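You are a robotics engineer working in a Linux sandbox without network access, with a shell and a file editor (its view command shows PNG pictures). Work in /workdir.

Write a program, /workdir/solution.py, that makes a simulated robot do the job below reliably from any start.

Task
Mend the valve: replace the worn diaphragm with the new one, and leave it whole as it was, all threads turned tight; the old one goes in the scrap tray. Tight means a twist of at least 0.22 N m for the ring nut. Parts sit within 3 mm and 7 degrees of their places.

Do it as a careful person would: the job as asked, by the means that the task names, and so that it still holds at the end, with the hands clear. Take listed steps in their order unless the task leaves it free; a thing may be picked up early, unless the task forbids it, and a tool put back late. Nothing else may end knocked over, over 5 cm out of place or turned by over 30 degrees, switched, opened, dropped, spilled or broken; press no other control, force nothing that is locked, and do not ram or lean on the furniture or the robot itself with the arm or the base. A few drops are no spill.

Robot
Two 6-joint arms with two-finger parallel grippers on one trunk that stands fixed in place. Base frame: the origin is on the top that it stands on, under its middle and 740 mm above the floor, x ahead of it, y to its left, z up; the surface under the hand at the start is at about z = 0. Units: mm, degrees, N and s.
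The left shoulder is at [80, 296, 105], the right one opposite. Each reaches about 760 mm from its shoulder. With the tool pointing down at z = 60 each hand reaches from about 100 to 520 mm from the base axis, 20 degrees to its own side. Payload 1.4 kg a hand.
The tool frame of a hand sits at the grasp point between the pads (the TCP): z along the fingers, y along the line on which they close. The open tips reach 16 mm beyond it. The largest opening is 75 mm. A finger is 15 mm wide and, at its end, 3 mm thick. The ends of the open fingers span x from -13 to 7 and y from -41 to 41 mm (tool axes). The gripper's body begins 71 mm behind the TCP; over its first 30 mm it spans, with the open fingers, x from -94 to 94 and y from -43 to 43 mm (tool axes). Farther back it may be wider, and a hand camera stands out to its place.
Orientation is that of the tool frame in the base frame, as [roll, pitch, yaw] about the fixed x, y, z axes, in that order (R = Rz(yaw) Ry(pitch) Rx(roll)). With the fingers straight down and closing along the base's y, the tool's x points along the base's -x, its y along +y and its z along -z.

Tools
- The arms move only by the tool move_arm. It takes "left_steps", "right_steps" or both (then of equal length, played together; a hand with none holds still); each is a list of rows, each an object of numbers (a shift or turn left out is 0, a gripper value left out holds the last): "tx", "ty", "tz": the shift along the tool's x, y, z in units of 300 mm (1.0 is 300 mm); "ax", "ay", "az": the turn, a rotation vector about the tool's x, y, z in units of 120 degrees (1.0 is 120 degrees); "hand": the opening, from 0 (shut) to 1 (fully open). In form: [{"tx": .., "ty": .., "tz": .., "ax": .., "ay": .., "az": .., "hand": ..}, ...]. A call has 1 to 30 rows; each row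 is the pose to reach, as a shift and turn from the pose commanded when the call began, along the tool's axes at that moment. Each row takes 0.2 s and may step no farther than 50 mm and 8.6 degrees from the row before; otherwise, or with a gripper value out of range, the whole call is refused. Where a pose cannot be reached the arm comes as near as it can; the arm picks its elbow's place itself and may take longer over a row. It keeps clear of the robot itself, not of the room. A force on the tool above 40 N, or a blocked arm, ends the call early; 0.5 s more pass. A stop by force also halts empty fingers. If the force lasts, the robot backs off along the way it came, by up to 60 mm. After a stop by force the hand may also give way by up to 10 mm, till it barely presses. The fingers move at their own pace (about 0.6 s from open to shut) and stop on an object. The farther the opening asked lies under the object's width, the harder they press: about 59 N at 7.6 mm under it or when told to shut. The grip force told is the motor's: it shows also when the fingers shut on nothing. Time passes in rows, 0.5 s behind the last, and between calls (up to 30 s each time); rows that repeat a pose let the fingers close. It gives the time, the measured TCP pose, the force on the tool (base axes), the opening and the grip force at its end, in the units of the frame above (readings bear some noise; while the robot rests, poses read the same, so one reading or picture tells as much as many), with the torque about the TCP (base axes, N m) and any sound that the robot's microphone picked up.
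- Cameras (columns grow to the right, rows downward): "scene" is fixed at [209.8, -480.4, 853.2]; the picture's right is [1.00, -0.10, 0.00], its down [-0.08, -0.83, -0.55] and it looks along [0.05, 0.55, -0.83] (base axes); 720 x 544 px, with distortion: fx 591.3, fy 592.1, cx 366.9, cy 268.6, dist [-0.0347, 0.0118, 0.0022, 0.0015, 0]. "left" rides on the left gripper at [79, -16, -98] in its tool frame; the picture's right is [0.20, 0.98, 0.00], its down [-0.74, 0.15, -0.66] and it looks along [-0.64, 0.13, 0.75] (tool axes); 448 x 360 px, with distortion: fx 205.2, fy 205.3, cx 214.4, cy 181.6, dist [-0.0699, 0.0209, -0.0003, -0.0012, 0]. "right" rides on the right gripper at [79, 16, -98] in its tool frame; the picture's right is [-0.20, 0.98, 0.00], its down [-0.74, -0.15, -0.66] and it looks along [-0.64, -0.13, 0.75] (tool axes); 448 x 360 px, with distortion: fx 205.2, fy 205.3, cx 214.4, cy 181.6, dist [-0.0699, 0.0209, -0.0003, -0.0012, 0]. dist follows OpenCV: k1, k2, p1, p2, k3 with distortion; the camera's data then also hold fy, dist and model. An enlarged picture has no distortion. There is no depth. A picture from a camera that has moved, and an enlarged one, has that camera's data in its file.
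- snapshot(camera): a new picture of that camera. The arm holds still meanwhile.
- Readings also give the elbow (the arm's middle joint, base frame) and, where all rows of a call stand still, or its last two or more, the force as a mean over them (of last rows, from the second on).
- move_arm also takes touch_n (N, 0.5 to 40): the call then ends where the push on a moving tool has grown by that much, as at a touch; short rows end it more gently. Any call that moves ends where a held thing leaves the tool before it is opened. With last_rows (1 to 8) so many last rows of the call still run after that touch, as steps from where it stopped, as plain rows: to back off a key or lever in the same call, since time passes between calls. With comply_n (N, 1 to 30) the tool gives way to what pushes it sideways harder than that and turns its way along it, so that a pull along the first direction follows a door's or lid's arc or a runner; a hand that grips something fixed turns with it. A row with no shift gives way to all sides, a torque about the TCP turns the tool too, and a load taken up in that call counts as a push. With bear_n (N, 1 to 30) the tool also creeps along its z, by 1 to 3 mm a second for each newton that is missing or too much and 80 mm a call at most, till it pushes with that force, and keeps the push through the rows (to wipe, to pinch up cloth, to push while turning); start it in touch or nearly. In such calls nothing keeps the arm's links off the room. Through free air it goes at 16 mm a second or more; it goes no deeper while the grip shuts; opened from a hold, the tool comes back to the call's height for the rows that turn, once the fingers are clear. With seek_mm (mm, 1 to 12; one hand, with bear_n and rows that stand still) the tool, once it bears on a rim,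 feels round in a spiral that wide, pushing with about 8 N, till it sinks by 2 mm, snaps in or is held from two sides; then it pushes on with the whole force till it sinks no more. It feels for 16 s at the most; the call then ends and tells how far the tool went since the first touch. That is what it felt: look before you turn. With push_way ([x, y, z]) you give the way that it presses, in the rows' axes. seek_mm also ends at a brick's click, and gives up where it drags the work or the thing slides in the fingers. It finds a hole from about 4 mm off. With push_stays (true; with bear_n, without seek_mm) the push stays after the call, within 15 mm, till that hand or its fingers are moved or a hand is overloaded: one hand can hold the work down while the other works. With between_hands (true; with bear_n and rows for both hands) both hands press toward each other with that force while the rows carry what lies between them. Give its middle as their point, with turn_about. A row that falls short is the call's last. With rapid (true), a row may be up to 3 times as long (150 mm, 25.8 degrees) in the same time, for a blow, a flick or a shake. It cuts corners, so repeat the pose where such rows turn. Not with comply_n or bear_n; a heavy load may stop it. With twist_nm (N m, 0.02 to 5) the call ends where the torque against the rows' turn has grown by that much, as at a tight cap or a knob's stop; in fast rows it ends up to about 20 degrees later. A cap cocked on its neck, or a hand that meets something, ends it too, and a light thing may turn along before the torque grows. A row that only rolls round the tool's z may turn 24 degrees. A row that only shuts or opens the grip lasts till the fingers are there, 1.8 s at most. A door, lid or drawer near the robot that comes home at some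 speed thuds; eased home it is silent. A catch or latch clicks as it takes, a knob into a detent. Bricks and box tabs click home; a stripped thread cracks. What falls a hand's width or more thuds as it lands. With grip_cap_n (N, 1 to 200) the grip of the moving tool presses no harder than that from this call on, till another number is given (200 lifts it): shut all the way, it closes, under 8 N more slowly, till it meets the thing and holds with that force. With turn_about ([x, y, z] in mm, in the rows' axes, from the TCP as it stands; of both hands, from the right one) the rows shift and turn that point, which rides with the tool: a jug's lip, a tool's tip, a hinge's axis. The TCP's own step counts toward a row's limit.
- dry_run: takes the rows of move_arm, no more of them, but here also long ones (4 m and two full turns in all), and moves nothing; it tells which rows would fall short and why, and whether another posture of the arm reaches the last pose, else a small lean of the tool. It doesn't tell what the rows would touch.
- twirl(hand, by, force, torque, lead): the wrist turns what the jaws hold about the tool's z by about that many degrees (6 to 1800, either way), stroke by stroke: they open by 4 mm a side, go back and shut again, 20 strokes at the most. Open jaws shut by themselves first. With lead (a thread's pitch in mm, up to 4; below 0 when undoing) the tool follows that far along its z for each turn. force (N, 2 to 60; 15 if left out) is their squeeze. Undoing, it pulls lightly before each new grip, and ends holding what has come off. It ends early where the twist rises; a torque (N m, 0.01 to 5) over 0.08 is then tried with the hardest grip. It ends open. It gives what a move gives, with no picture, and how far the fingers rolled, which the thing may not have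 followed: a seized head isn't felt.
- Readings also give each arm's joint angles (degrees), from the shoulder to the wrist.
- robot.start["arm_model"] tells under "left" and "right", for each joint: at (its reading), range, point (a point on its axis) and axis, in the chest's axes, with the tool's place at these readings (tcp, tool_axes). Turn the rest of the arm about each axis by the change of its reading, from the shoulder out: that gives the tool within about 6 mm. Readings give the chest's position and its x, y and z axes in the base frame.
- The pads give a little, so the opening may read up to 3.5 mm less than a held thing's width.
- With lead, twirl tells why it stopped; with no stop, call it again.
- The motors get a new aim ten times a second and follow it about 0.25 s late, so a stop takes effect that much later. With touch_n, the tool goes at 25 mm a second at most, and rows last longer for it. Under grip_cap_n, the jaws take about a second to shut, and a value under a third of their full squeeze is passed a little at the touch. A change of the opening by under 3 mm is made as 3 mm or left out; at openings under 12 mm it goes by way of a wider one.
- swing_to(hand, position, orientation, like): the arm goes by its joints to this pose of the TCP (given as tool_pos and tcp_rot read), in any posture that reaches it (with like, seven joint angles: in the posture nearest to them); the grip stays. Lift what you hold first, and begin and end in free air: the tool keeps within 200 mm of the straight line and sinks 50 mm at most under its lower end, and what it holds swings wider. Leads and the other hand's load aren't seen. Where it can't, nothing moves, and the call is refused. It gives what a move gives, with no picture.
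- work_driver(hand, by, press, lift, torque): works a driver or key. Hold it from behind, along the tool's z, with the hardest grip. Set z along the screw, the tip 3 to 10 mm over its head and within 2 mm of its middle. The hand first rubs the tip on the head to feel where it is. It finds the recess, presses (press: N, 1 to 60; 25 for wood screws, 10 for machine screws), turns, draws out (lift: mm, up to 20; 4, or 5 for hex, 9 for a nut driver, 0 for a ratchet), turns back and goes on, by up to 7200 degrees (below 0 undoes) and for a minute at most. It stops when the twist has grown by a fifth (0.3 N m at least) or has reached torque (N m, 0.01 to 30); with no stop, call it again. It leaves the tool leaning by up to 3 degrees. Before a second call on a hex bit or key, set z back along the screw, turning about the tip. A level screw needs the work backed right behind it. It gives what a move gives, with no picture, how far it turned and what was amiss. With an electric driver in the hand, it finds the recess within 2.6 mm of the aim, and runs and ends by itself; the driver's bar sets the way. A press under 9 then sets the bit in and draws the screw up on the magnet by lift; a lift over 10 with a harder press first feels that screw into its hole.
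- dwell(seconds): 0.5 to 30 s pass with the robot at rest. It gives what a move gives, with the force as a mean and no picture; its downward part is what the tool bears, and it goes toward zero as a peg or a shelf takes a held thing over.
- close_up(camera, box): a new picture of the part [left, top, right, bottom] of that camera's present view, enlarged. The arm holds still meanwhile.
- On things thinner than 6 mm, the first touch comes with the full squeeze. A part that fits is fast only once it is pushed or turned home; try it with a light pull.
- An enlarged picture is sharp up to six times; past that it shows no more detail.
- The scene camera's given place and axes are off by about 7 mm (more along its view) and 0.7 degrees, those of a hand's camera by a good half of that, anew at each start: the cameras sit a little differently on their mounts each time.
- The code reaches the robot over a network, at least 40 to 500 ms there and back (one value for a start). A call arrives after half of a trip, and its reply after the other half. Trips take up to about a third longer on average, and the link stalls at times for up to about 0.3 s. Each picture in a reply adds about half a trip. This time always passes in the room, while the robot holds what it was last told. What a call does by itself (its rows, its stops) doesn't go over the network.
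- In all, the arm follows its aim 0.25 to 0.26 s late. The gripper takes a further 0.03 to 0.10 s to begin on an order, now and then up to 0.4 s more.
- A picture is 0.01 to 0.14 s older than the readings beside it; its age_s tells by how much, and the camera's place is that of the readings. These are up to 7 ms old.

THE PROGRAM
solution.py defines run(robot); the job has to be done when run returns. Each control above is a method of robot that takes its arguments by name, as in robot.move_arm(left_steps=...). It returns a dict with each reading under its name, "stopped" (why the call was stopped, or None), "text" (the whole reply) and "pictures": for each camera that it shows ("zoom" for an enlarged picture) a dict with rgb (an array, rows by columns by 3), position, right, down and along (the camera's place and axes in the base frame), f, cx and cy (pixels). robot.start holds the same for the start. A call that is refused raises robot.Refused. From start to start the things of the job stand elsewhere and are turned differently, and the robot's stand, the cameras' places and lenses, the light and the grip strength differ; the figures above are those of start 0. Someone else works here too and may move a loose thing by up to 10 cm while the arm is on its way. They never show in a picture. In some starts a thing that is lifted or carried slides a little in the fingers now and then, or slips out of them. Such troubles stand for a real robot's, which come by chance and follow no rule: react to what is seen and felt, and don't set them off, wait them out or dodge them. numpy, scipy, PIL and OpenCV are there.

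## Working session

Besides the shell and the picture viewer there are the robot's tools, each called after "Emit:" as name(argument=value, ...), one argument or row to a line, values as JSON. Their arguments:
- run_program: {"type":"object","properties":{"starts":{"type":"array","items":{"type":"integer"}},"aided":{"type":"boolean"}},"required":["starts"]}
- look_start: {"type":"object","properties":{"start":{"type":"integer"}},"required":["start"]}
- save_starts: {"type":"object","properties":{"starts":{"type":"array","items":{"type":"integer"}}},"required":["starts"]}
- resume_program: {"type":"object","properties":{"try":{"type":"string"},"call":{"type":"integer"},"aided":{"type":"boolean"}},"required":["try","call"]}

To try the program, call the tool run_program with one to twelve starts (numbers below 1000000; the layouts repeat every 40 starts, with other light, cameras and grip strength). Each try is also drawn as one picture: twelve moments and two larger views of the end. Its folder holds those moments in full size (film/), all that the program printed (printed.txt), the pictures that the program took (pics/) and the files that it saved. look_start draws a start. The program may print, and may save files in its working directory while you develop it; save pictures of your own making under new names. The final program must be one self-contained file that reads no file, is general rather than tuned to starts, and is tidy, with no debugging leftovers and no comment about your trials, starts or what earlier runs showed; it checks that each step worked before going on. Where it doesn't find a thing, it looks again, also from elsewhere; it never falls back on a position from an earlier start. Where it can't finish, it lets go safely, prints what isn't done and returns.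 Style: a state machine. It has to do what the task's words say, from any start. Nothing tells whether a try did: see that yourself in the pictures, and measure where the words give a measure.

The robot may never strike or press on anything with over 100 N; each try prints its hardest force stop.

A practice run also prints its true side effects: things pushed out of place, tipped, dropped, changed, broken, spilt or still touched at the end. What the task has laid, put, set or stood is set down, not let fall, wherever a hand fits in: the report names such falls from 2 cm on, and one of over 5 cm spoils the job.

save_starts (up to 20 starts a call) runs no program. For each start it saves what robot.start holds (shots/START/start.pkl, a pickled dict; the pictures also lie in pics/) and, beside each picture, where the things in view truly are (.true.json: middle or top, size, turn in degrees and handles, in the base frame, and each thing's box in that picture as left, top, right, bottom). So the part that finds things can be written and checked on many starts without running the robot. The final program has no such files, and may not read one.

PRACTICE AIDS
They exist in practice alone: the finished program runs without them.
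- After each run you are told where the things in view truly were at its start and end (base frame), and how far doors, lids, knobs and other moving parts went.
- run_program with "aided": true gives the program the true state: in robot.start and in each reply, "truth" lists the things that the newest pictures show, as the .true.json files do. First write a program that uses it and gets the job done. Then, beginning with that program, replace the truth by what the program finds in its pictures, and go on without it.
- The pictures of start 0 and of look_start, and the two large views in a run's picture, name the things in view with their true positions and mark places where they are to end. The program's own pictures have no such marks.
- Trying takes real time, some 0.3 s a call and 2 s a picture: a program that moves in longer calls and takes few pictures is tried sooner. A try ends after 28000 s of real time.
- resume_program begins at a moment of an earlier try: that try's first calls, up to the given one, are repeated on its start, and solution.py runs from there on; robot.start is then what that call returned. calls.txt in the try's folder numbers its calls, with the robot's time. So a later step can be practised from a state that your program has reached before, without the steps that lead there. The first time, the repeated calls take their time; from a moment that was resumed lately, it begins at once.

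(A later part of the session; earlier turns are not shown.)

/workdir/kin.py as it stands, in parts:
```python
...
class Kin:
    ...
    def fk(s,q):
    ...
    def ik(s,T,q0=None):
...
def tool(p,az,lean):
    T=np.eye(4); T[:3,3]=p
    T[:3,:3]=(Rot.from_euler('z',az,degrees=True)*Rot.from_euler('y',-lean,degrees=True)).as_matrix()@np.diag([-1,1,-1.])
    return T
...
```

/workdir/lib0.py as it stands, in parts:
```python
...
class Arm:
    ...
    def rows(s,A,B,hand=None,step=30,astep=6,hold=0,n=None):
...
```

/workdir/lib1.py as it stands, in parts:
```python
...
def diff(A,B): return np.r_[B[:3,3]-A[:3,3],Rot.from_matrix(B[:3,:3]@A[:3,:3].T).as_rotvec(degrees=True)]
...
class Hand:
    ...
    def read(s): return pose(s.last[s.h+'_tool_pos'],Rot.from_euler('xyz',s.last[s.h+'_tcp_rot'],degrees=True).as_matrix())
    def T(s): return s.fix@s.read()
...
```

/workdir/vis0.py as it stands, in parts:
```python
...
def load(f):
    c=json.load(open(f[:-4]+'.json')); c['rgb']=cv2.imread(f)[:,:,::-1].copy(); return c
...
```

View /workdir/view/m.png

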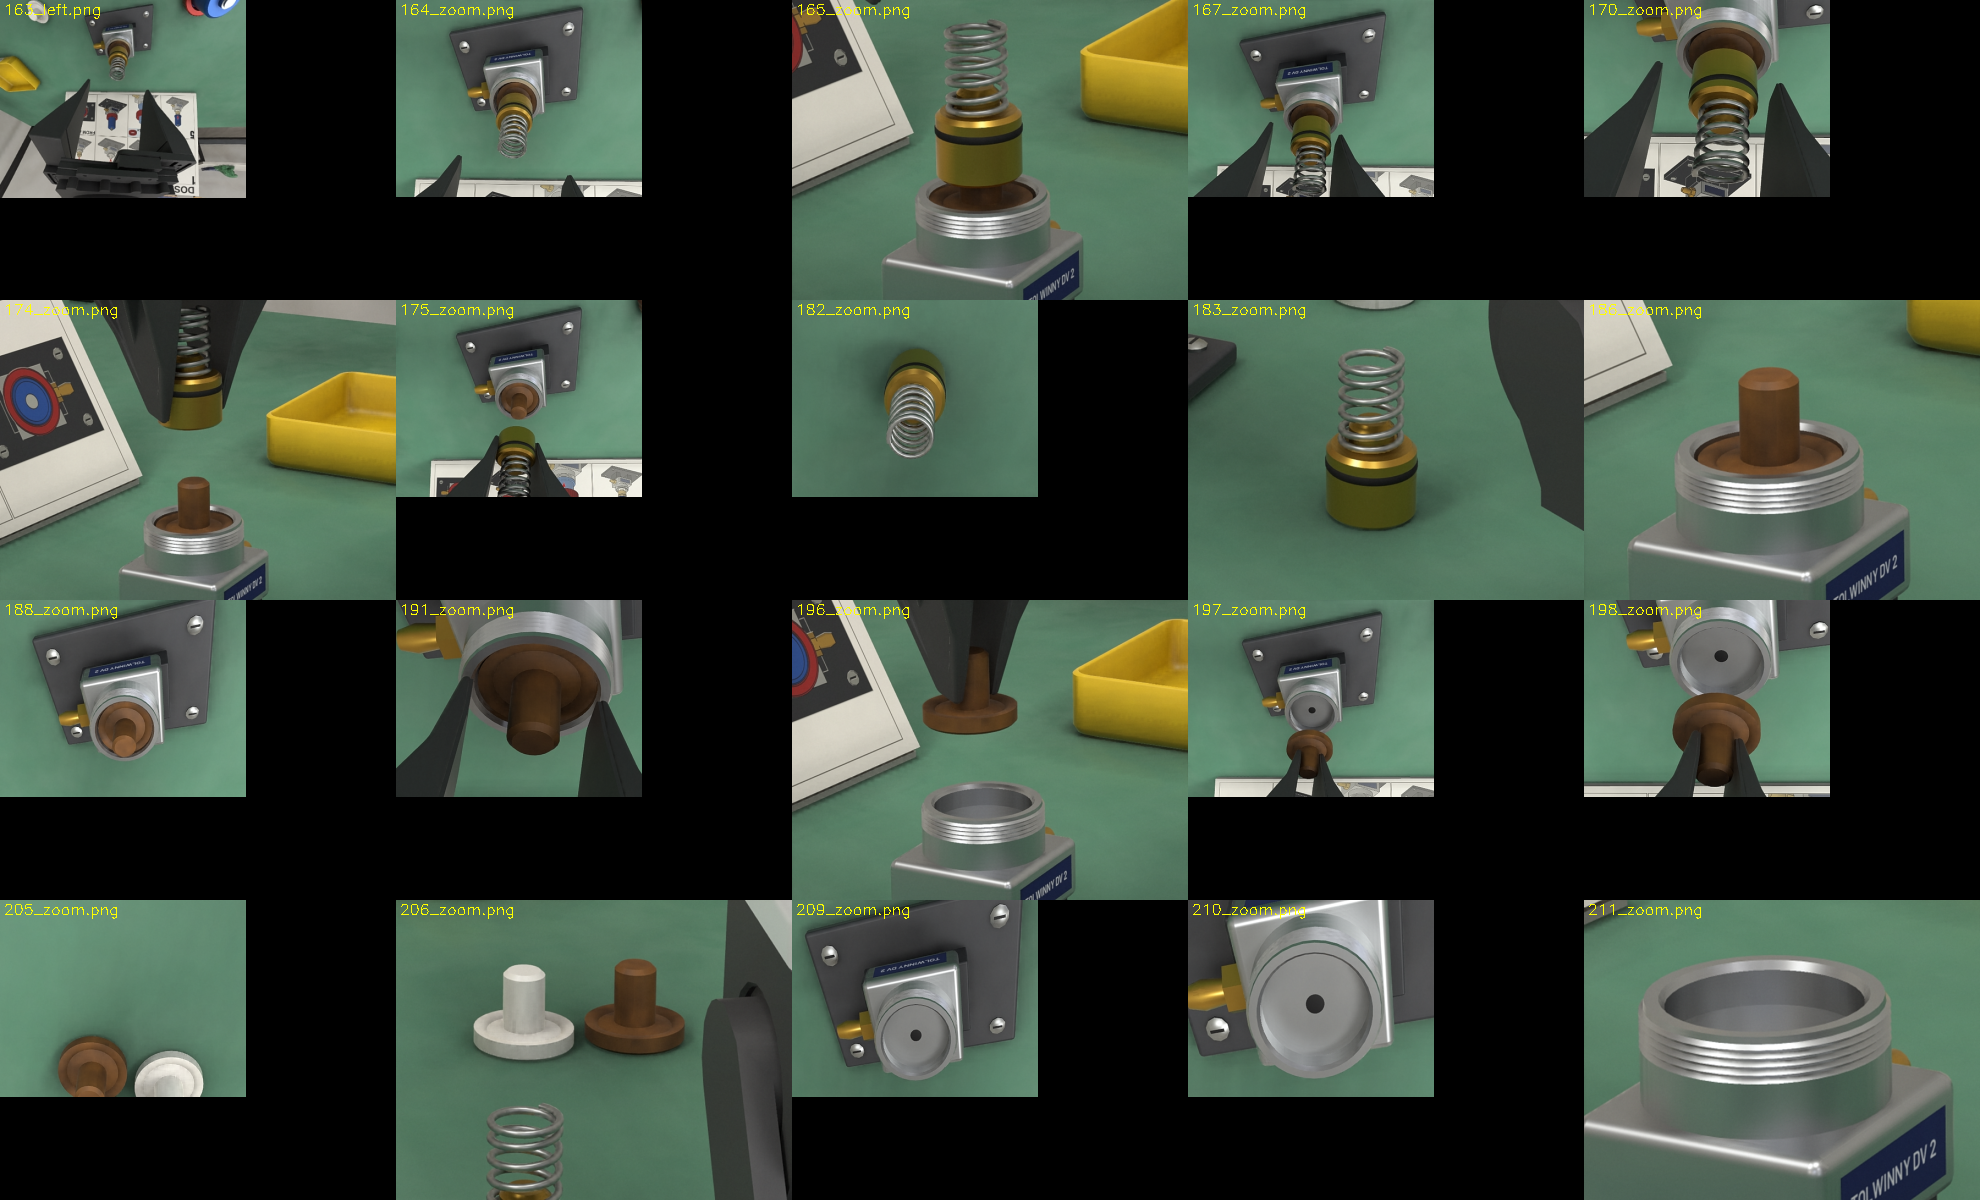

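```bash
cd /workdir; cat > fr.py <<'E'
from kin import *
import re
np.set_printoptions(suppress=True,precision=2,linewidth=200)
s=pickle.load(open('shots/10/start.pkl','rb'))
K=Kin(s['arm_model']['right'],np.array(s['chest position']))
L=re.findall(r'(\w+) cmd \[(.*?)\]: pos (\[.*?\]) rot (\[.*?\]).*? q (\[.*?\])',open('runs/004_start10/printed.txt').read())
az=np.degrees(np.arctan2(200,250));prev=None;rows=[]
for tag,c,p,r,q in L[6:]:
    c=np.array(c.split(),float);T=np.eye(4);T[:3,3]=eval(p);T[:3,:3]=Rot.from_euler('xyz',eval(r),degrees=True).as_matrix()
    qc=K.ik(tool(c,az,15),eval(q))[0];qr=K.ik(T,eval(q))[0]
    rows.append(np.r_[qc[K.J],qr[K.J]])
    if len(rows)==1: print('fk err',K.fk(eval(q))[0][:3,3]-T[:3,3])
R=np.array(rows);import matplotlib;matplotlib.use('Agg')
E
sed -i 's/;import matplotlib.*//' fr.py; cat >> fr.py <<'E'
for k in range(1,len(R)): print(np.diff(R[:,:4],axis=0)[k-1],np.diff(R[:,6:10],axis=0)[k-1],(R[k,:6]-R[k,6:]))
E
python3 fr.py | head -50
cat > cal.py <<'E'
from kin import *
import json,glob,sys
from scipy.optimize import least_squares
np.set_printoptions(suppress=True,precision=2,linewidth=200)
s=pickle.load(open('shots/30/start.pkl','rb'))
K=Kin(s['arm_model']['left'],np.array(s['chest position']))
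S=[json.loads(l[6:]) for f in sorted(glob.glob('runs/*start30/sights.txt')) for l in open(f)]
def d(A,B): return np.r_[B[:3,3]-A[:3,3],Rot.from_matrix(B[:3,:3]@A[:3,:3].T).as_rotvec(degrees=True)]
E=np.array([d(np.array(x['read']),np.array(x['true'])) for x in S]);Js=[K.fk(x['q'])[1]*np.array([np.pi/180]*3+[1]*3)[:,None] for x in S]
print('fk vs read',np.abs([d(K.fk(x['q'])[0],np.array(x['read'])) for x in S]).max(0))
for x,e,J in zip(S,E,Js): print(np.array(x['q'])[K.J],e,np.linalg.solve(J,e))
E
python3 cal.py
```

```text
fk err [-0.18 -0.07  0.09]
[-0.22  0.36 -0.42  0.06] [-0.19  0.08  0.11 -0.09] [-0.01 -0.19  0.82 -0.93  0.03  0.12]
[-0.22  0.36 -0.42  0.06] [-0.13  0.39 -0.01  0.02] [-0.11 -0.22  0.41 -0.89  0.03  0.13]
[-0.22  0.36 -0.43  0.06] [-0.26  0.52 -0.58 -0.04] [-0.07 -0.38  0.56 -0.78 -0.06  0.17]
[-0.22  0.37 -0.43  0.07] [-0.2   0.44 -0.5   0.06] [-0.09 -0.45  0.63 -0.78 -0.1   0.05]
[ 0.22 -0.37  0.43 -0.07] [ 0.02  0.   -0.03  0.02] [ 0.1  -0.82  1.09 -0.87 -0.05  0.24]
[ 0.22 -0.36  0.43 -0.06] [ 0.13  0.06 -0.12  0.06] [ 0.19 -1.24  1.64 -0.99  0.    0.42]
[ 0.22 -0.36  0.42 -0.06] [ 0.18 -0.07  0.17 -0.  ] [ 0.24 -1.53  1.89 -1.05  0.04  0.56]
[ 0.22 -0.36  0.42 -0.06] [ 0.16 -0.14  0.51 -0.06] [ 0.3  -1.75  1.8  -1.05  0.08  0.72]
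[ 0.23 -0.36  0.41 -0.06] [ 0.18 -0.2   0.32  0.08] [ 0.34 -1.9   1.89 -1.18  0.09  0.76]
[ 0.23 -0.36  0.41 -0.05] [ 0.17 -0.52  0.52 -0.11] [ 0.4  -1.74  1.77 -1.13  0.21  0.81]
[ 0.23 -0.35  0.4  -0.05] [ 0.26 -0.27  0.29  0.08] [ 0.37 -1.82  1.88 -1.26  0.21  0.78]
[ 0.23 -0.35  0.4  -0.05] [ 0.31 -0.45  0.5  -0.05] [ 0.29 -1.72  1.78 -1.25  0.29  0.71]
[-0.23  0.35 -0.4   0.05] [-0.02  0.03 -0.01 -0.02] [ 0.08 -1.4   1.39 -1.19  0.24  0.5 ]
[-0.23  0.35 -0.4   0.05] [-0.13  0.02 -0.05  0.03] [-0.02 -1.07  1.04 -1.17  0.18  0.31]
[-0.23  0.36 -0.41  0.05] [-0.18  0.11 -0.16  0.04] [-0.06 -0.83  0.78 -1.16  0.15  0.17]
[ 0.28  0.29 -0.33  0.05] [ 0.25 -0.03 -0.03 -0.04] [-0.03 -0.51  0.48 -1.07  0.21  0.39]
[ 0.28  0.29 -0.34  0.05] [ 0.09  0.16 -0.39  0.03] [ 0.16 -0.38  0.53 -1.05  0.23  0.48]
[ 0.28  0.29 -0.34  0.05] [ 0.27  0.23 -0.34  0.  ] [ 0.17 -0.32  0.53 -1.01  0.26  0.59]
[ 0.27  0.3  -0.35  0.05] [ 0.1   0.42 -0.49 -0.03] [ 0.34 -0.45  0.67 -0.92  0.41  0.75]
[ 0.27  0.3  -0.35  0.05] [ 0.18  0.15 -0.24 -0.01] [ 0.43 -0.29  0.56 -0.86  0.43  0.84]
[-0.27 -0.3   0.35 -0.05] [-0.23  0.01 -0.06  0.05] [ 0.39 -0.6   0.97 -0.96  0.37  0.61]
[-0.27 -0.3   0.35 -0.05] [0. 0. 0. 0.] [ 0.12 -0.9   1.32 -1.01  0.3   0.34]
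[-0.28 -0.29  0.34 -0.05] [-0.11 -0.    0.   -0.  ] [-0.05 -1.19  1.66 -1.06  0.26  0.19]
[-0.28 -0.29  0.34 -0.05] [-0.13 -0.18  0.52 -0.04] [-0.19 -1.3   1.47 -1.07  0.19 -0.05]
[-0.28 -0.29  0.33 -0.05] [-0.26 -0.11  0.33 -0.02] [-0.21 -1.48  1.48 -1.09  0.19 -0.07]
[-0.28 -0.29  0.33 -0.04] [-0.34 -0.32  0.57  0.05] [-0.16 -1.45  1.24 -1.18  0.09 -0.02]
[-0.28 -0.28  0.32 -0.04] [-0.14 -0.31  0.16 -0.05] [-0.3  -1.43  1.4  -1.17 -0.05 -0.16]
[-0.29 -0.28  0.32 -0.04] [-0.4  -0.34  0.34 -0.01] [-0.19 -1.37  1.38 -1.2  -0.03 -0.04]
[ 0.29  0.28 -0.32  0.04] [ 0.09  0.09 -0.06  0.07] [ 0.01 -1.18  1.12 -1.24  0.05  0.24]
[ 0.28  0.28 -0.32  0.04] [ 0.13 -0.05 -0.05  0.  ] [ 0.16 -0.85  0.85 -1.2   0.12  0.49]
[ 0.28  0.29 -0.33  0.04] [ 0.08  0.06 -0.43 -0.04] [ 0.36 -0.62  0.95 -1.12  0.2   0.78]
[ 0.    0.14 -0.64  0.5 ] [-0.    0.02 -0.22  0.19] [ 0.37 -0.51  0.53 -0.82  0.2   0.78]
[ 0.    0.15 -0.64  0.5 ] [ 0.    0.07 -0.89  0.42] [ 0.36 -0.43  0.77 -0.74  0.2   0.78]
[ 0.    0.15 -0.65  0.5 ] [ 0.15  0.02 -0.06  0.13] [ 0.22 -0.3   0.17 -0.37  0.17  0.63]
[-0.    0.16 -0.66  0.5 ] [-0.03  0.28 -0.83  0.55] [ 0.24 -0.43  0.35 -0.42  0.17  0.66]
[ 0.    0.16 -0.67  0.51] [ 0.01  0.08 -0.6   0.52] [ 0.24 -0.35  0.28 -0.43  0.17  0.66]
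[ 0.   -0.16  0.67 -0.51] [ 0.    0.01 -0.03  0.03] [ 0.24 -0.52  0.98 -0.96  0.17  0.66]
[ 0.   -0.16  0.66 -0.5 ] [-0.   -0.01  0.03 -0.03] [ 0.24 -0.67  1.61 -1.44  0.17  0.66]
[-0.   -0.15  0.65 -0.5 ] [ 0.03 -0.02  0.51 -0.29] [ 0.2  -0.8   1.75 -1.65  0.16  0.62]
[-0.   -0.15  0.64 -0.5 ] [-0.07  0.01  0.76 -0.47] [ 0.27 -0.95  1.63 -1.68  0.17  0.69]
[-0.   -0.14  0.64 -0.5 ] [-0.   -0.09  0.77 -0.68] [ 0.27 -1.    1.5  -1.5   0.18  0.69]
[-0.   -0.14  0.63 -0.49] [ 0.06  0.03  0.27 -0.3 ] [ 0.21 -1.17  1.85 -1.69  0.16  0.63]
[-0.   -0.13  0.62 -0.49] [ 0.04  0.02  0.58 -0.3 ] [ 0.17 -1.31  1.9  -1.88  0.15  0.59]
[-0.   -0.13  0.62 -0.49] [-0.07 -0.02  1.21 -0.89] [ 0.24 -1.42  1.3  -1.48  0.16  0.66]
[ 0.    0.13 -0.62  0.49] [ 0.06  0.01 -0.04  0.03] [ 0.18 -1.3   0.72 -1.02  0.15  0.6 ]
[ 0.    0.13 -0.62  0.49] [-0.07 -0.03 -0.36  0.29] [ 0.24 -1.14  0.46 -0.82  0.16  0.66]
[ 0.    0.14 -0.63  0.49] [ 0.01  0.01 -0.22  0.21] [ 0.24 -1.01  0.05 -0.54  0.16  0.66]
fk vs read [0.58 0.23 0.45 0.07 0.11 0.1 ]
[21.5  3.2 86.2 81.8 89.7 -0.1] [ 1.12 -1.98  1.55  0.71 -1.05 -0.89] [ 0.96 -0.19 -0.19 -0.34  1.05 -0.1 ]
[21.2  6.  86.9 82.9 89.3 -0.1] [ 1.   -2.5   1.19  0.8  -1.08 -1.2 ] [ 1.14 -0.19 -0.15 -0.38  1.13 -0.14]
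[21.   8.3 94.7 76.8 88.9  0.4] [ 1.17 -0.79  0.32  0.62 -1.19 -0.95] [ 0.73 -0.5   0.33 -0.72  1.   -0.22]
[ 21.1   9.7 102.3  67.9  89.    0.4] [ 1.68 -0.83  0.9   0.75 -0.98 -0.84] [ 0.71 -0.21 -0.08 -0.34  1.05 -0.14]
[ 21.2  10.1 103.7  67.2  89.    0.3] [ 1.88 -0.69  0.6   0.72 -1.05 -0.82] [ 0.67 -0.25  0.01 -0.47  1.06 -0.13]
[ 12.   -3.8 118.9  65.8  88.  117.3] [-1.79 -0.23  1.41  0.66 -1.77 -1.02] [ 0.74 -1.74  1.21 -1.06  1.02 -0.26]
[ 12.   -3.8 118.9  65.8  88.  117.3] [-2.1   0.29  1.58  0.66 -1.74 -0.91] [ 0.64 -1.84  1.26 -0.99  1.01 -0.26]
[ 29.8   1.6 112.9  67.   88.5 -90.8] [-0.11 -3.8   2.21  0.9  -1.96 -0.66] [ 1.79 -0.91  0.67 -1.05  1.72  1.18]
[ 29.3   1.2 113.5  66.8  88.3 -91.2] [-0.17 -3.37  2.38  0.81 -1.94 -0.62] [ 1.67 -1.01  0.72 -1.03  1.63  1.1 ]
[ 29.2   1.  113.1  67.3  88.3 -91.3] [ 0.09 -3.2   2.23  0.89 -1.91 -0.67] [ 1.65 -0.93  0.67 -1.01  1.68  1.02]
[ 29.2   0.9 113.1  67.5  88.3 -91.4] [-0.33 -3.48  2.68  0.91 -1.88 -0.7 ] [ 1.75 -0.97  0.6  -0.87  1.68  1.1 ]
[ 29.1   1.2 112.8  67.6  88.3 -91.1] [-0.11 -3.29  2.43  0.87 -1.96 -0.53] [ 1.68 -0.99  0.69 -1.02  1.68  1.2 ]
[ 27.    7.1 106.5  67.4  88.7 -45. ] [ 0.53 -3.77  1.28  1.01 -1.76 -1.19] [ 1.68 -0.7   0.52 -0.95  1.69  0.51]
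[ 19.4  -2.8 107.5  62.1  88.1   0. ] [ 0.92 -3.4   2.45  1.94 -0.89 -0.4 ] [ 1.93  0.24 -0.82  0.35  2.42  1.01]
[ 19.4  -2.8 107.5  62.1  88.1   0. ] [-1.74 -0.64  2.33  0.79 -2.09 -0.68] [ 1.16 -1.89  1.31 -1.14  1.51  0.13]
[ 20.1  -3.4 103.2  66.9  88.2  -0.7] [-2.66 -1.37  2.47  0.81 -2.27 -0.62] [ 1.44 -2.11  1.48 -1.24  1.69  0.45]
[19.5 -2.2 98.6 70.7 88.1 -0.9] [-3.06 -2.53  3.05  1.   -2.34 -0.82] [ 1.79 -2.07  1.34 -1.15  1.89  0.56]
[19.2 -2.1 93.3 75.  87.8 -1.1] [-4.37 -2.45  2.94  1.07 -2.6  -0.83] [ 1.96 -2.51  1.81 -1.43  2.08  0.66]
[19.1  0.1 87.  80.2 87.7 -1.2] [-5.41 -2.97  2.93  1.09 -2.77 -0.84] [ 2.16 -2.8   2.16 -1.65  2.18  0.86]
[19.  -1.5 97.9 71.6 87.5 -0.7] [-3.16 -1.26  2.71  0.96 -2.47 -0.61] [ 1.53 -2.34  1.66 -1.37  1.86  0.54]
[19.  -1.5 97.9 71.6 87.5 -0.7] [-2.5  -0.91  2.41  1.   -2.27 -0.58] [ 1.4  -2.05  1.45 -1.24  1.81  0.45]
[ 20.9  -2.8 113.8  55.5  87.8  -0.5] [-1.79 -0.3   2.4   0.78 -1.99 -0.71] [ 1.1  -1.86  1.27 -0.99  1.49  0.05]
[ 20.6  -3.3 105.2  64.9  88.4  -0.6] [-2.82 -0.75  2.23  0.87 -2.51 -0.65] [ 1.43 -2.39  1.81 -1.48  1.83  0.37]
[20.7 -1.6 97.1 71.2 87.9 -0.9] [-4.07 -1.34  1.9   0.8  -2.5  -0.9 ] [ 1.58 -2.55  2.11 -1.62  1.75  0.28]
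[ 20.1  -2.2 106.1  63.2  88.1  -0.6] [-3.12 -0.82  1.6   0.75 -2.32 -0.79] [ 1.32 -2.34  1.94 -1.53  1.59  0.19]
[20.8 -0.7 88.8 78.3 88.2 -0.8] [-5.11 -1.41  2.78  0.78 -2.72 -0.84] [ 1.71 -2.86  2.26 -1.68  1.86  0.45]
```

```bash
cd /workdir && ls -la && cat vis0.py
```

```text
total 100
drwxr-xr-x  7 agent agent  4096 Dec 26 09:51 .
drwxr-xr-x 22 root  root   4096 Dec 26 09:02 ..
-rw-r--r--  1 agent agent   748 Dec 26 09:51 cal.py
-rw-r--r--  1 agent agent  2450 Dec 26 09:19 dims1.py
-rw-r--r--  1 agent agent  2018 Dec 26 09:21 dims2.py
-rw-r--r--  1 agent agent   821 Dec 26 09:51 fr.py
-rw-r--r--  1 agent agent  2157 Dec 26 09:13 kin.py
-rw-r--r--  1 agent agent  3178 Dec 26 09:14 lib0.py
-rw-r--r--  1 agent agent  7216 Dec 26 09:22 lib1.py
-rw-r--r--  1 agent agent  1960 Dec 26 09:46 main.py
-rw-r--r--  1 agent agent   809 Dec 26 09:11 montage.py
drwxr-xr-x  2 agent agent  4096 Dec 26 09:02 pics
drwxr-xr-x 18 agent agent  4096 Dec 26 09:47 runs
drwxr-xr-x 42 agent agent  4096 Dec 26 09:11 shots
-rw-r--r--  1 agent agent 18784 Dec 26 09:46 solution.py
drwxr-xr-x  3 agent agent  4096 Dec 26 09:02 start0
drwxr-xr-x  2 agent agent  4096 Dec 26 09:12 view
-rw-r--r--  1 agent agent  9596 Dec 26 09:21 vis0.py
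import numpy as np, cv2, json
from scipy.spatial import ConvexHull
from scipy.spatial.transform import Rotation as Rot
def pose(p=(0,0,0),R=np.eye(3)):
    T=np.eye(4);T[:3,:3]=R;T[:3,3]=p;return T
def inv(T): return pose(-T[:3,:3].T@T[:3,3],T[:3,:3].T)
def apply(T,P): return np.asarray(P)@T[:3,:3].T+T[:3,3]
def rv(v): return Rot.from_rotvec(v,degrees=True).as_matrix()
def nudge(T,x,about=None):
    about=T[:3,3] if about is None else np.asarray(about,float)
    R=rv(x[3:6]); return pose(about+x[:3]-R@about,R)@T
def load(f):
    c=json.load(open(f[:-4]+'.json')); c['rgb']=cv2.imread(f)[:,:,::-1].copy(); return c
class Pic:
    def __init__(s,c):
        s.K=np.array([[c['f'],0,c['cx']],[0,c.get('fy',c['f']),c['cy']],[0,0,1.]])
        s.rgb=c['rgb'] if 'dist' not in c else cv2.undistort(c['rgb'],s.K,np.array(c['dist'],float))
        s.T=pose(c['position'],Rot.from_matrix(np.array([c['right'],c['down'],c['along']]).T).as_matrix())
        s.f=c['f']; s.im=cv2.GaussianBlur(s.rgb.astype(np.float32),(0,0),0.8)
    def proj(s,P,T=None):
        X=apply(inv(s.T if T is None else T),P)@s.K.T
        return X[...,:2]/X[...,2:]
    def rays(s,uv,T=None):
        T=s.T if T is None else T
        d=np.c_[uv,np.ones(len(uv))]@np.linalg.inv(s.K).T@T[:3,:3].T
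        return d/np.linalg.norm(d,axis=1,keepdims=True)
class Piece:
    def __init__(s,pts,kind,use=True):
        s.pts=np.asarray(pts,float);s.kind=kind;s._pl=None;s.use=use
    @property
    def planes(s):
        if s._pl is None: s._pl=np.unique(np.round(ConvexHull(s.pts).equations,5),axis=0)
        return s._pl
    def hit(s,o,d):
        n,c=s.planes[:,:3],s.planes[:,3]
        den=d@n.T; num=-(n@o+c)
        t=num/np.where(abs(den)<1e-9,1e-9,den)
        near=np.where(den<0,t,-np.inf).max(1); far=np.where(den>=0,t,np.inf).min(1)
        return np.where((near<far)&(near>0),near,np.inf)
def lathe(prof,kind,at=(0,0),n=40,use=True):
    a=np.arange(n)*2*np.pi/n
    return Piece(np.vstack([np.c_[at[0]+r*np.cos(a),at[1]+r*np.sin(a),np.full(n,z)] for r,z in prof]),kind,use)
def block(hx,hy,z0,z1,kind,b=0.6,at=(0,0),use=True):
    P=[]
    for sx in(-1,1):
        for sy in(-1,1):
            for z,sz in((z0,1),(z1,-1)):
                P+=[(sx*hx,sy*(hy-b),z+sz*b),(sx*(hx-b),sy*hy,z+sz*b),(sx*(hx-b),sy*(hy-b),z)]
    return Piece(np.array(P)+[at[0],at[1],0],kind,use)
def outline(pic,C,bodies,step=6):
    """bodies: list of (pieces,T). returns dict of arrays"""
    flat=[(b,k,p,T) for b,(ps,T) in enumerate(bodies) for k,p in enumerate(ps)]
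    H,W=pic.rgb.shape[:2];rec=[]
    for m,(b,k,p,T) in enumerate(flat):
        if not p.use: continue
        w=apply(T,p.pts)
        if apply(inv(C),w)[:,2].min()<5: continue
        uv=pic.proj(w,C); h=cv2.convexHull(uv.astype(np.float32),returnPoints=False)[:,0]
        i,j=h,np.roll(h,-1); e=uv[j]-uv[i]; L=np.linalg.norm(e,axis=1); cum=np.r_[0,np.cumsum(L)]
        sm=np.arange(step/2,cum[-1],step); q=np.searchsorted(cum,sm)-1; t=(sm-cum[q])/L[q]
        n=np.c_[e[q,1],-e[q,0]]/L[q,None]
        P=w[i[q]]*(1-t[:,None])+w[j[q]]*t[:,None]; x=pic.proj(P,C)
        n*=np.sign(((x-uv.mean(0))*n).sum(1))[:,None]
        ok=(x[:,0]>4)&(x[:,0]<W-5)&(x[:,1]>4)&(x[:,1]<H-5)
        rec.append(np.c_[np.full(len(q),m),i[q],j[q],t,x,n,P][ok])
    A=np.vstack(rec); o=C[:3,3]; dist=np.linalg.norm(A[:,8:11]-o,axis=1)
    def first(uv):
        d=pic.rays(uv,C)
        D=np.array([p.hit(apply(inv(T),o),d@T[:3,:3]) for b,k,p,T in flat])
        return np.where(np.isfinite(D.min(0)),D.argmin(0),-1),D.min(0)
    ins,_=first(A[:,4:6]-1.5*A[:,6:8]); out,dout=first(A[:,4:6]+2.5*A[:,6:8])
    kinds=np.array([f[2].kind for f in flat]+['table'])
    ok=(ins==A[:,0])&(dout>dist-1.5)&(kinds[ins]!=kinds[out])
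    A=A[ok];m=A[:,0].astype(int)
    return dict(body=np.array([flat[k][0] for k in m]),piece=np.array([flat[k][1] for k in m]),i=A[:,1].astype(int),j=A[:,2].astype(int),t=A[:,3],uv=A[:,4:6],n=A[:,6:8],P=A[:,8:11],ins=kinds[ins[ok]],out=kinds[out[ok]])
# log(r/g), log(b/g), log(brightness / table): mean and spread
COL={'table':((-0.315,-0.236,-0.1),(0.07,0.05,0.35)),
     'dark':((0.0,0.0,-0.8),(0.08,0.08,0.4)),
     'steel':((-0.03,-0.04,0.15),(0.09,0.07,0.45)),
     'white':((0.02,-0.05,0.7),(0.04,0.05,0.25)),
     'red':((1.3,-0.1,-0.4),(0.35,0.25,0.5)),
     'blue':((-0.8,0.65,-0.2),(0.35,0.2,0.5)),
     'brass':((0.3,-1.1,0.1),(0.15,0.45,0.5)),
     }
def table_colour(rgb):
    im=rgb[::3,::3].reshape(-1,3).astype(float)+1
    m=(im[:,1]>1.15*im[:,0])&(im[:,1]>1.1*im[:,2])&(im[:,1]>30)
    return np.median(im[m],0)
def feats(c,tab):
    c=(c+2)/(tab/np.array([0.73,1,0.79]))
    l=np.log(c); return np.stack([l[...,0]-l[...,1],l[...,2]-l[...,1],np.log(c.mean(-1)/0.84)],-1)
def loglik(F,kind):
    mu,sd=map(np.array,COL[kind]); d2=(((F-mu)/sd)**2).sum(-1)
    return -3.5*np.log1p(d2/4)-np.log(sd).sum()
def match(pic,S,reach,tab):
    w=int(np.clip(reach*0.5,3,8)); s=np.arange(-reach-w,reach+w+1)
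    n=S['n'];tg=np.c_[-n[:,1],n[:,0]]
    prof=0
    for o in(-1.5,0,1.5):
        xy=((S['uv']+o*tg)[:,None]+s[None,:,None]*n[:,None]).astype(np.float32)
        prof=prof+cv2.remap(pic.im,xy[...,0],xy[...,1],cv2.INTER_LINEAR,borderMode=cv2.BORDER_REPLICATE)/3
    F=feats(prof,tab); LL={k:loglik(F,k) for k in COL}
    r=np.arange(len(n)); names=list(COL); A=np.array([LL[k] for k in names])
    a=A[[names.index(k) for k in S['ins']],r]; b=A[[names.index(k) for k in S['out']],r]
    best=A.max(0)
    pin=np.exp(a-best)/(1+np.exp(np.clip(b-a,-30,30))); pout=1/(1+np.exp(np.clip(a-b,-30,30)))*np.maximum(np.exp(b-best),(1-np.exp(a-best))*0.7)
    pin=np.sqrt(pin)
    ci=np.cumsum(np.c_[np.zeros(len(n)),pin],1);co=np.cumsum(np.c_[np.zeros(len(n)),pout],1)
    k=np.arange(w,len(s)-w)
    sc=(ci[:,k]-ci[:,k-w])*(co[:,k+w+1]-co[:,k+1])/w**2
    g=np.linalg.norm(prof[:,2:]-prof[:,:-2],axis=2); g=np.pad(g,((0,0),(1,1)))
    tot=sc*np.sqrt(g[:,k]+0.5)*np.exp(-0.5*(s[k]/(1.2*reach))**2)
    m=tot.argmax(1); km=k[m]
    for _ in range(2):
        km=np.clip(km+np.stack([g[r,km],g[r,km-1],g[r,km+1]]).argmax(0).choose([0,-1,1]),1,len(s)-2)
    g0,g1,g2=g[r,km-1],g[r,km],g[r,km+1]
    off=s[km]+np.clip(0.5*(g0-g2)/np.minimum(g0-2*g1+g2,-1e-6),-0.5,0.5)
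    return off,sc[r,m]
def draw(pic,S,off=None,q=None,scale=1):
    im=cv2.resize(pic.rgb[:,:,::-1],None,fx=scale,fy=scale,interpolation=cv2.INTER_CUBIC)
    for k,(u,n) in enumerate(zip(S['uv'],S['n'])):
        c=(255,255,0)
        if off is not None:
            c=(0,255,0) if (q[k]>0.25 and abs(off[k])<1.5) else (255,0,255) if q[k]>0.25 else (0,160,255)
            if q[k]>0.25: cv2.line(im,tuple(np.round((u+.5)*scale-.5).astype(int)),tuple(np.round((u+.5+n*off[k])*scale-.5).astype(int)),c,1)
        cv2.circle(im,tuple(np.round((u+.5)*scale-.5).astype(int)),1,c,-1)
    return im
def fitdims(pics,scene,x0,sig,reaches=(30,20,12,8,5,4,3),step=6,verbose=True):
    """scene(x,k)->(C,bodies)"""
    x=np.array(x0,float);sig=np.array(sig,float)
    tabs=[getattr(p,'tab',None) if getattr(p,'tab',None) is not None else table_colour(p.rgb) for p in pics]
    for reach in reaches:
        Hs=np.diag(1/sig**2); data=[]
        for k,p in enumerate(pics):
            C,B=scene(x,k); S=outline(p,C,B,step); off,q=match(p,S,reach,tabs[k])
            def res(x,S=S,k=k,p=p):
                C,B=scene(x,k); P=np.zeros((len(S['t']),3))
                for b,(ps,T) in enumerate(B):
                    for j,pc in enumerate(ps):
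                        m=(S['body']==b)&(S['piece']==j)
                        if m.any(): t=S['t'][m,None];P[m]=apply(T,pc.pts[S['i'][m]]*(1-t)+pc.pts[S['j'][m]]*t)
                return ((p.proj(P,C)-S['uv'])*S['n']).sum(1)
            J=np.zeros((len(off),len(x)))
            for i in range(len(x)):
                if getattr(scene,'active',None) and not scene.active(i,k): continue
                d=np.zeros(len(x));d[i]=1e-3;J[:,i]=res(x+d)/1e-3
            data.append((J,off,q,S))
        J=np.vstack([d[0] for d in data]);off=np.concatenate([d[1] for d in data]);q=np.concatenate([d[2] for d in data])
        dx=np.zeros(len(x))
        for it in range(12):
            r=off-J@dx; c=max(0.8,reach*0.7**it)
            w=(q>0.25)*q/(1+(r/c)**2)**2/max(1,c)**2
            H=Hs+(J.T*w)@J
            dx=np.linalg.solve(H,(J.T*w)@off-Hs@(x-x0))
        x+=dx
        if verbose: print(reach,len(off),'found %.2f inl %.2f'%((q>0.25).mean(),((q>0.25)&(abs(r)<1.5)).mean()),'med',np.median(abs(r[q>0.25])).round(2))
    return x,np.sqrt(np.diag(np.linalg.inv(H))),data
def coarse(pic,C,bodies,span,tab,body=None,step=8):
    """image shift that best lays the outline on the picture"""
    S=outline(pic,C,bodies,step)
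    if body is not None:
        m=np.isin(S['body'],body); S={k:v[m] for k,v in S.items()}
    F=feats(pic.im[::2,::2],tab); L=np.array([loglik(F,k) for k in COL]); names=list(COL)
    P=np.exp(L-L.max(0)); P/=P.sum(0); P=np.array([cv2.GaussianBlur(p,(0,0),1.2) for p in P])
    g=np.arange(-span,span+1,3); D=np.stack(np.meshgrid(g,g),-1).reshape(-1,2)
    def at(kinds,xy):
        xy=np.round((xy[None]+D[:,None])/2).astype(int)
        ok=(xy[...,0]>=0)&(xy[...,0]<P.shape[2])&(xy[...,1]>=0)&(xy[...,1]<P.shape[1])
        return P[np.array([names.index(k) for k in kinds])[None],xy[...,1].clip(0,P.shape[1]-1),xy[...,0].clip(0,P.shape[2]-1)]*ok
    sc=(at(S['ins'],S['uv']-4*S['n'])*(0.5*at(S['out'],S['uv']+4*S['n'])+0.5*(1-at(S['ins'],S['uv']+4*S['n'])))).mean(1)
    j=sc.argmax(); c=S['P'].mean(0); u=pic.proj(c[None],C)
    d=np.linalg.norm(c-C[:3,3]); seen=C[:3,3]+pic.rays(u+D[j],C)[0]*d
    return seen-c,sc[j]
```

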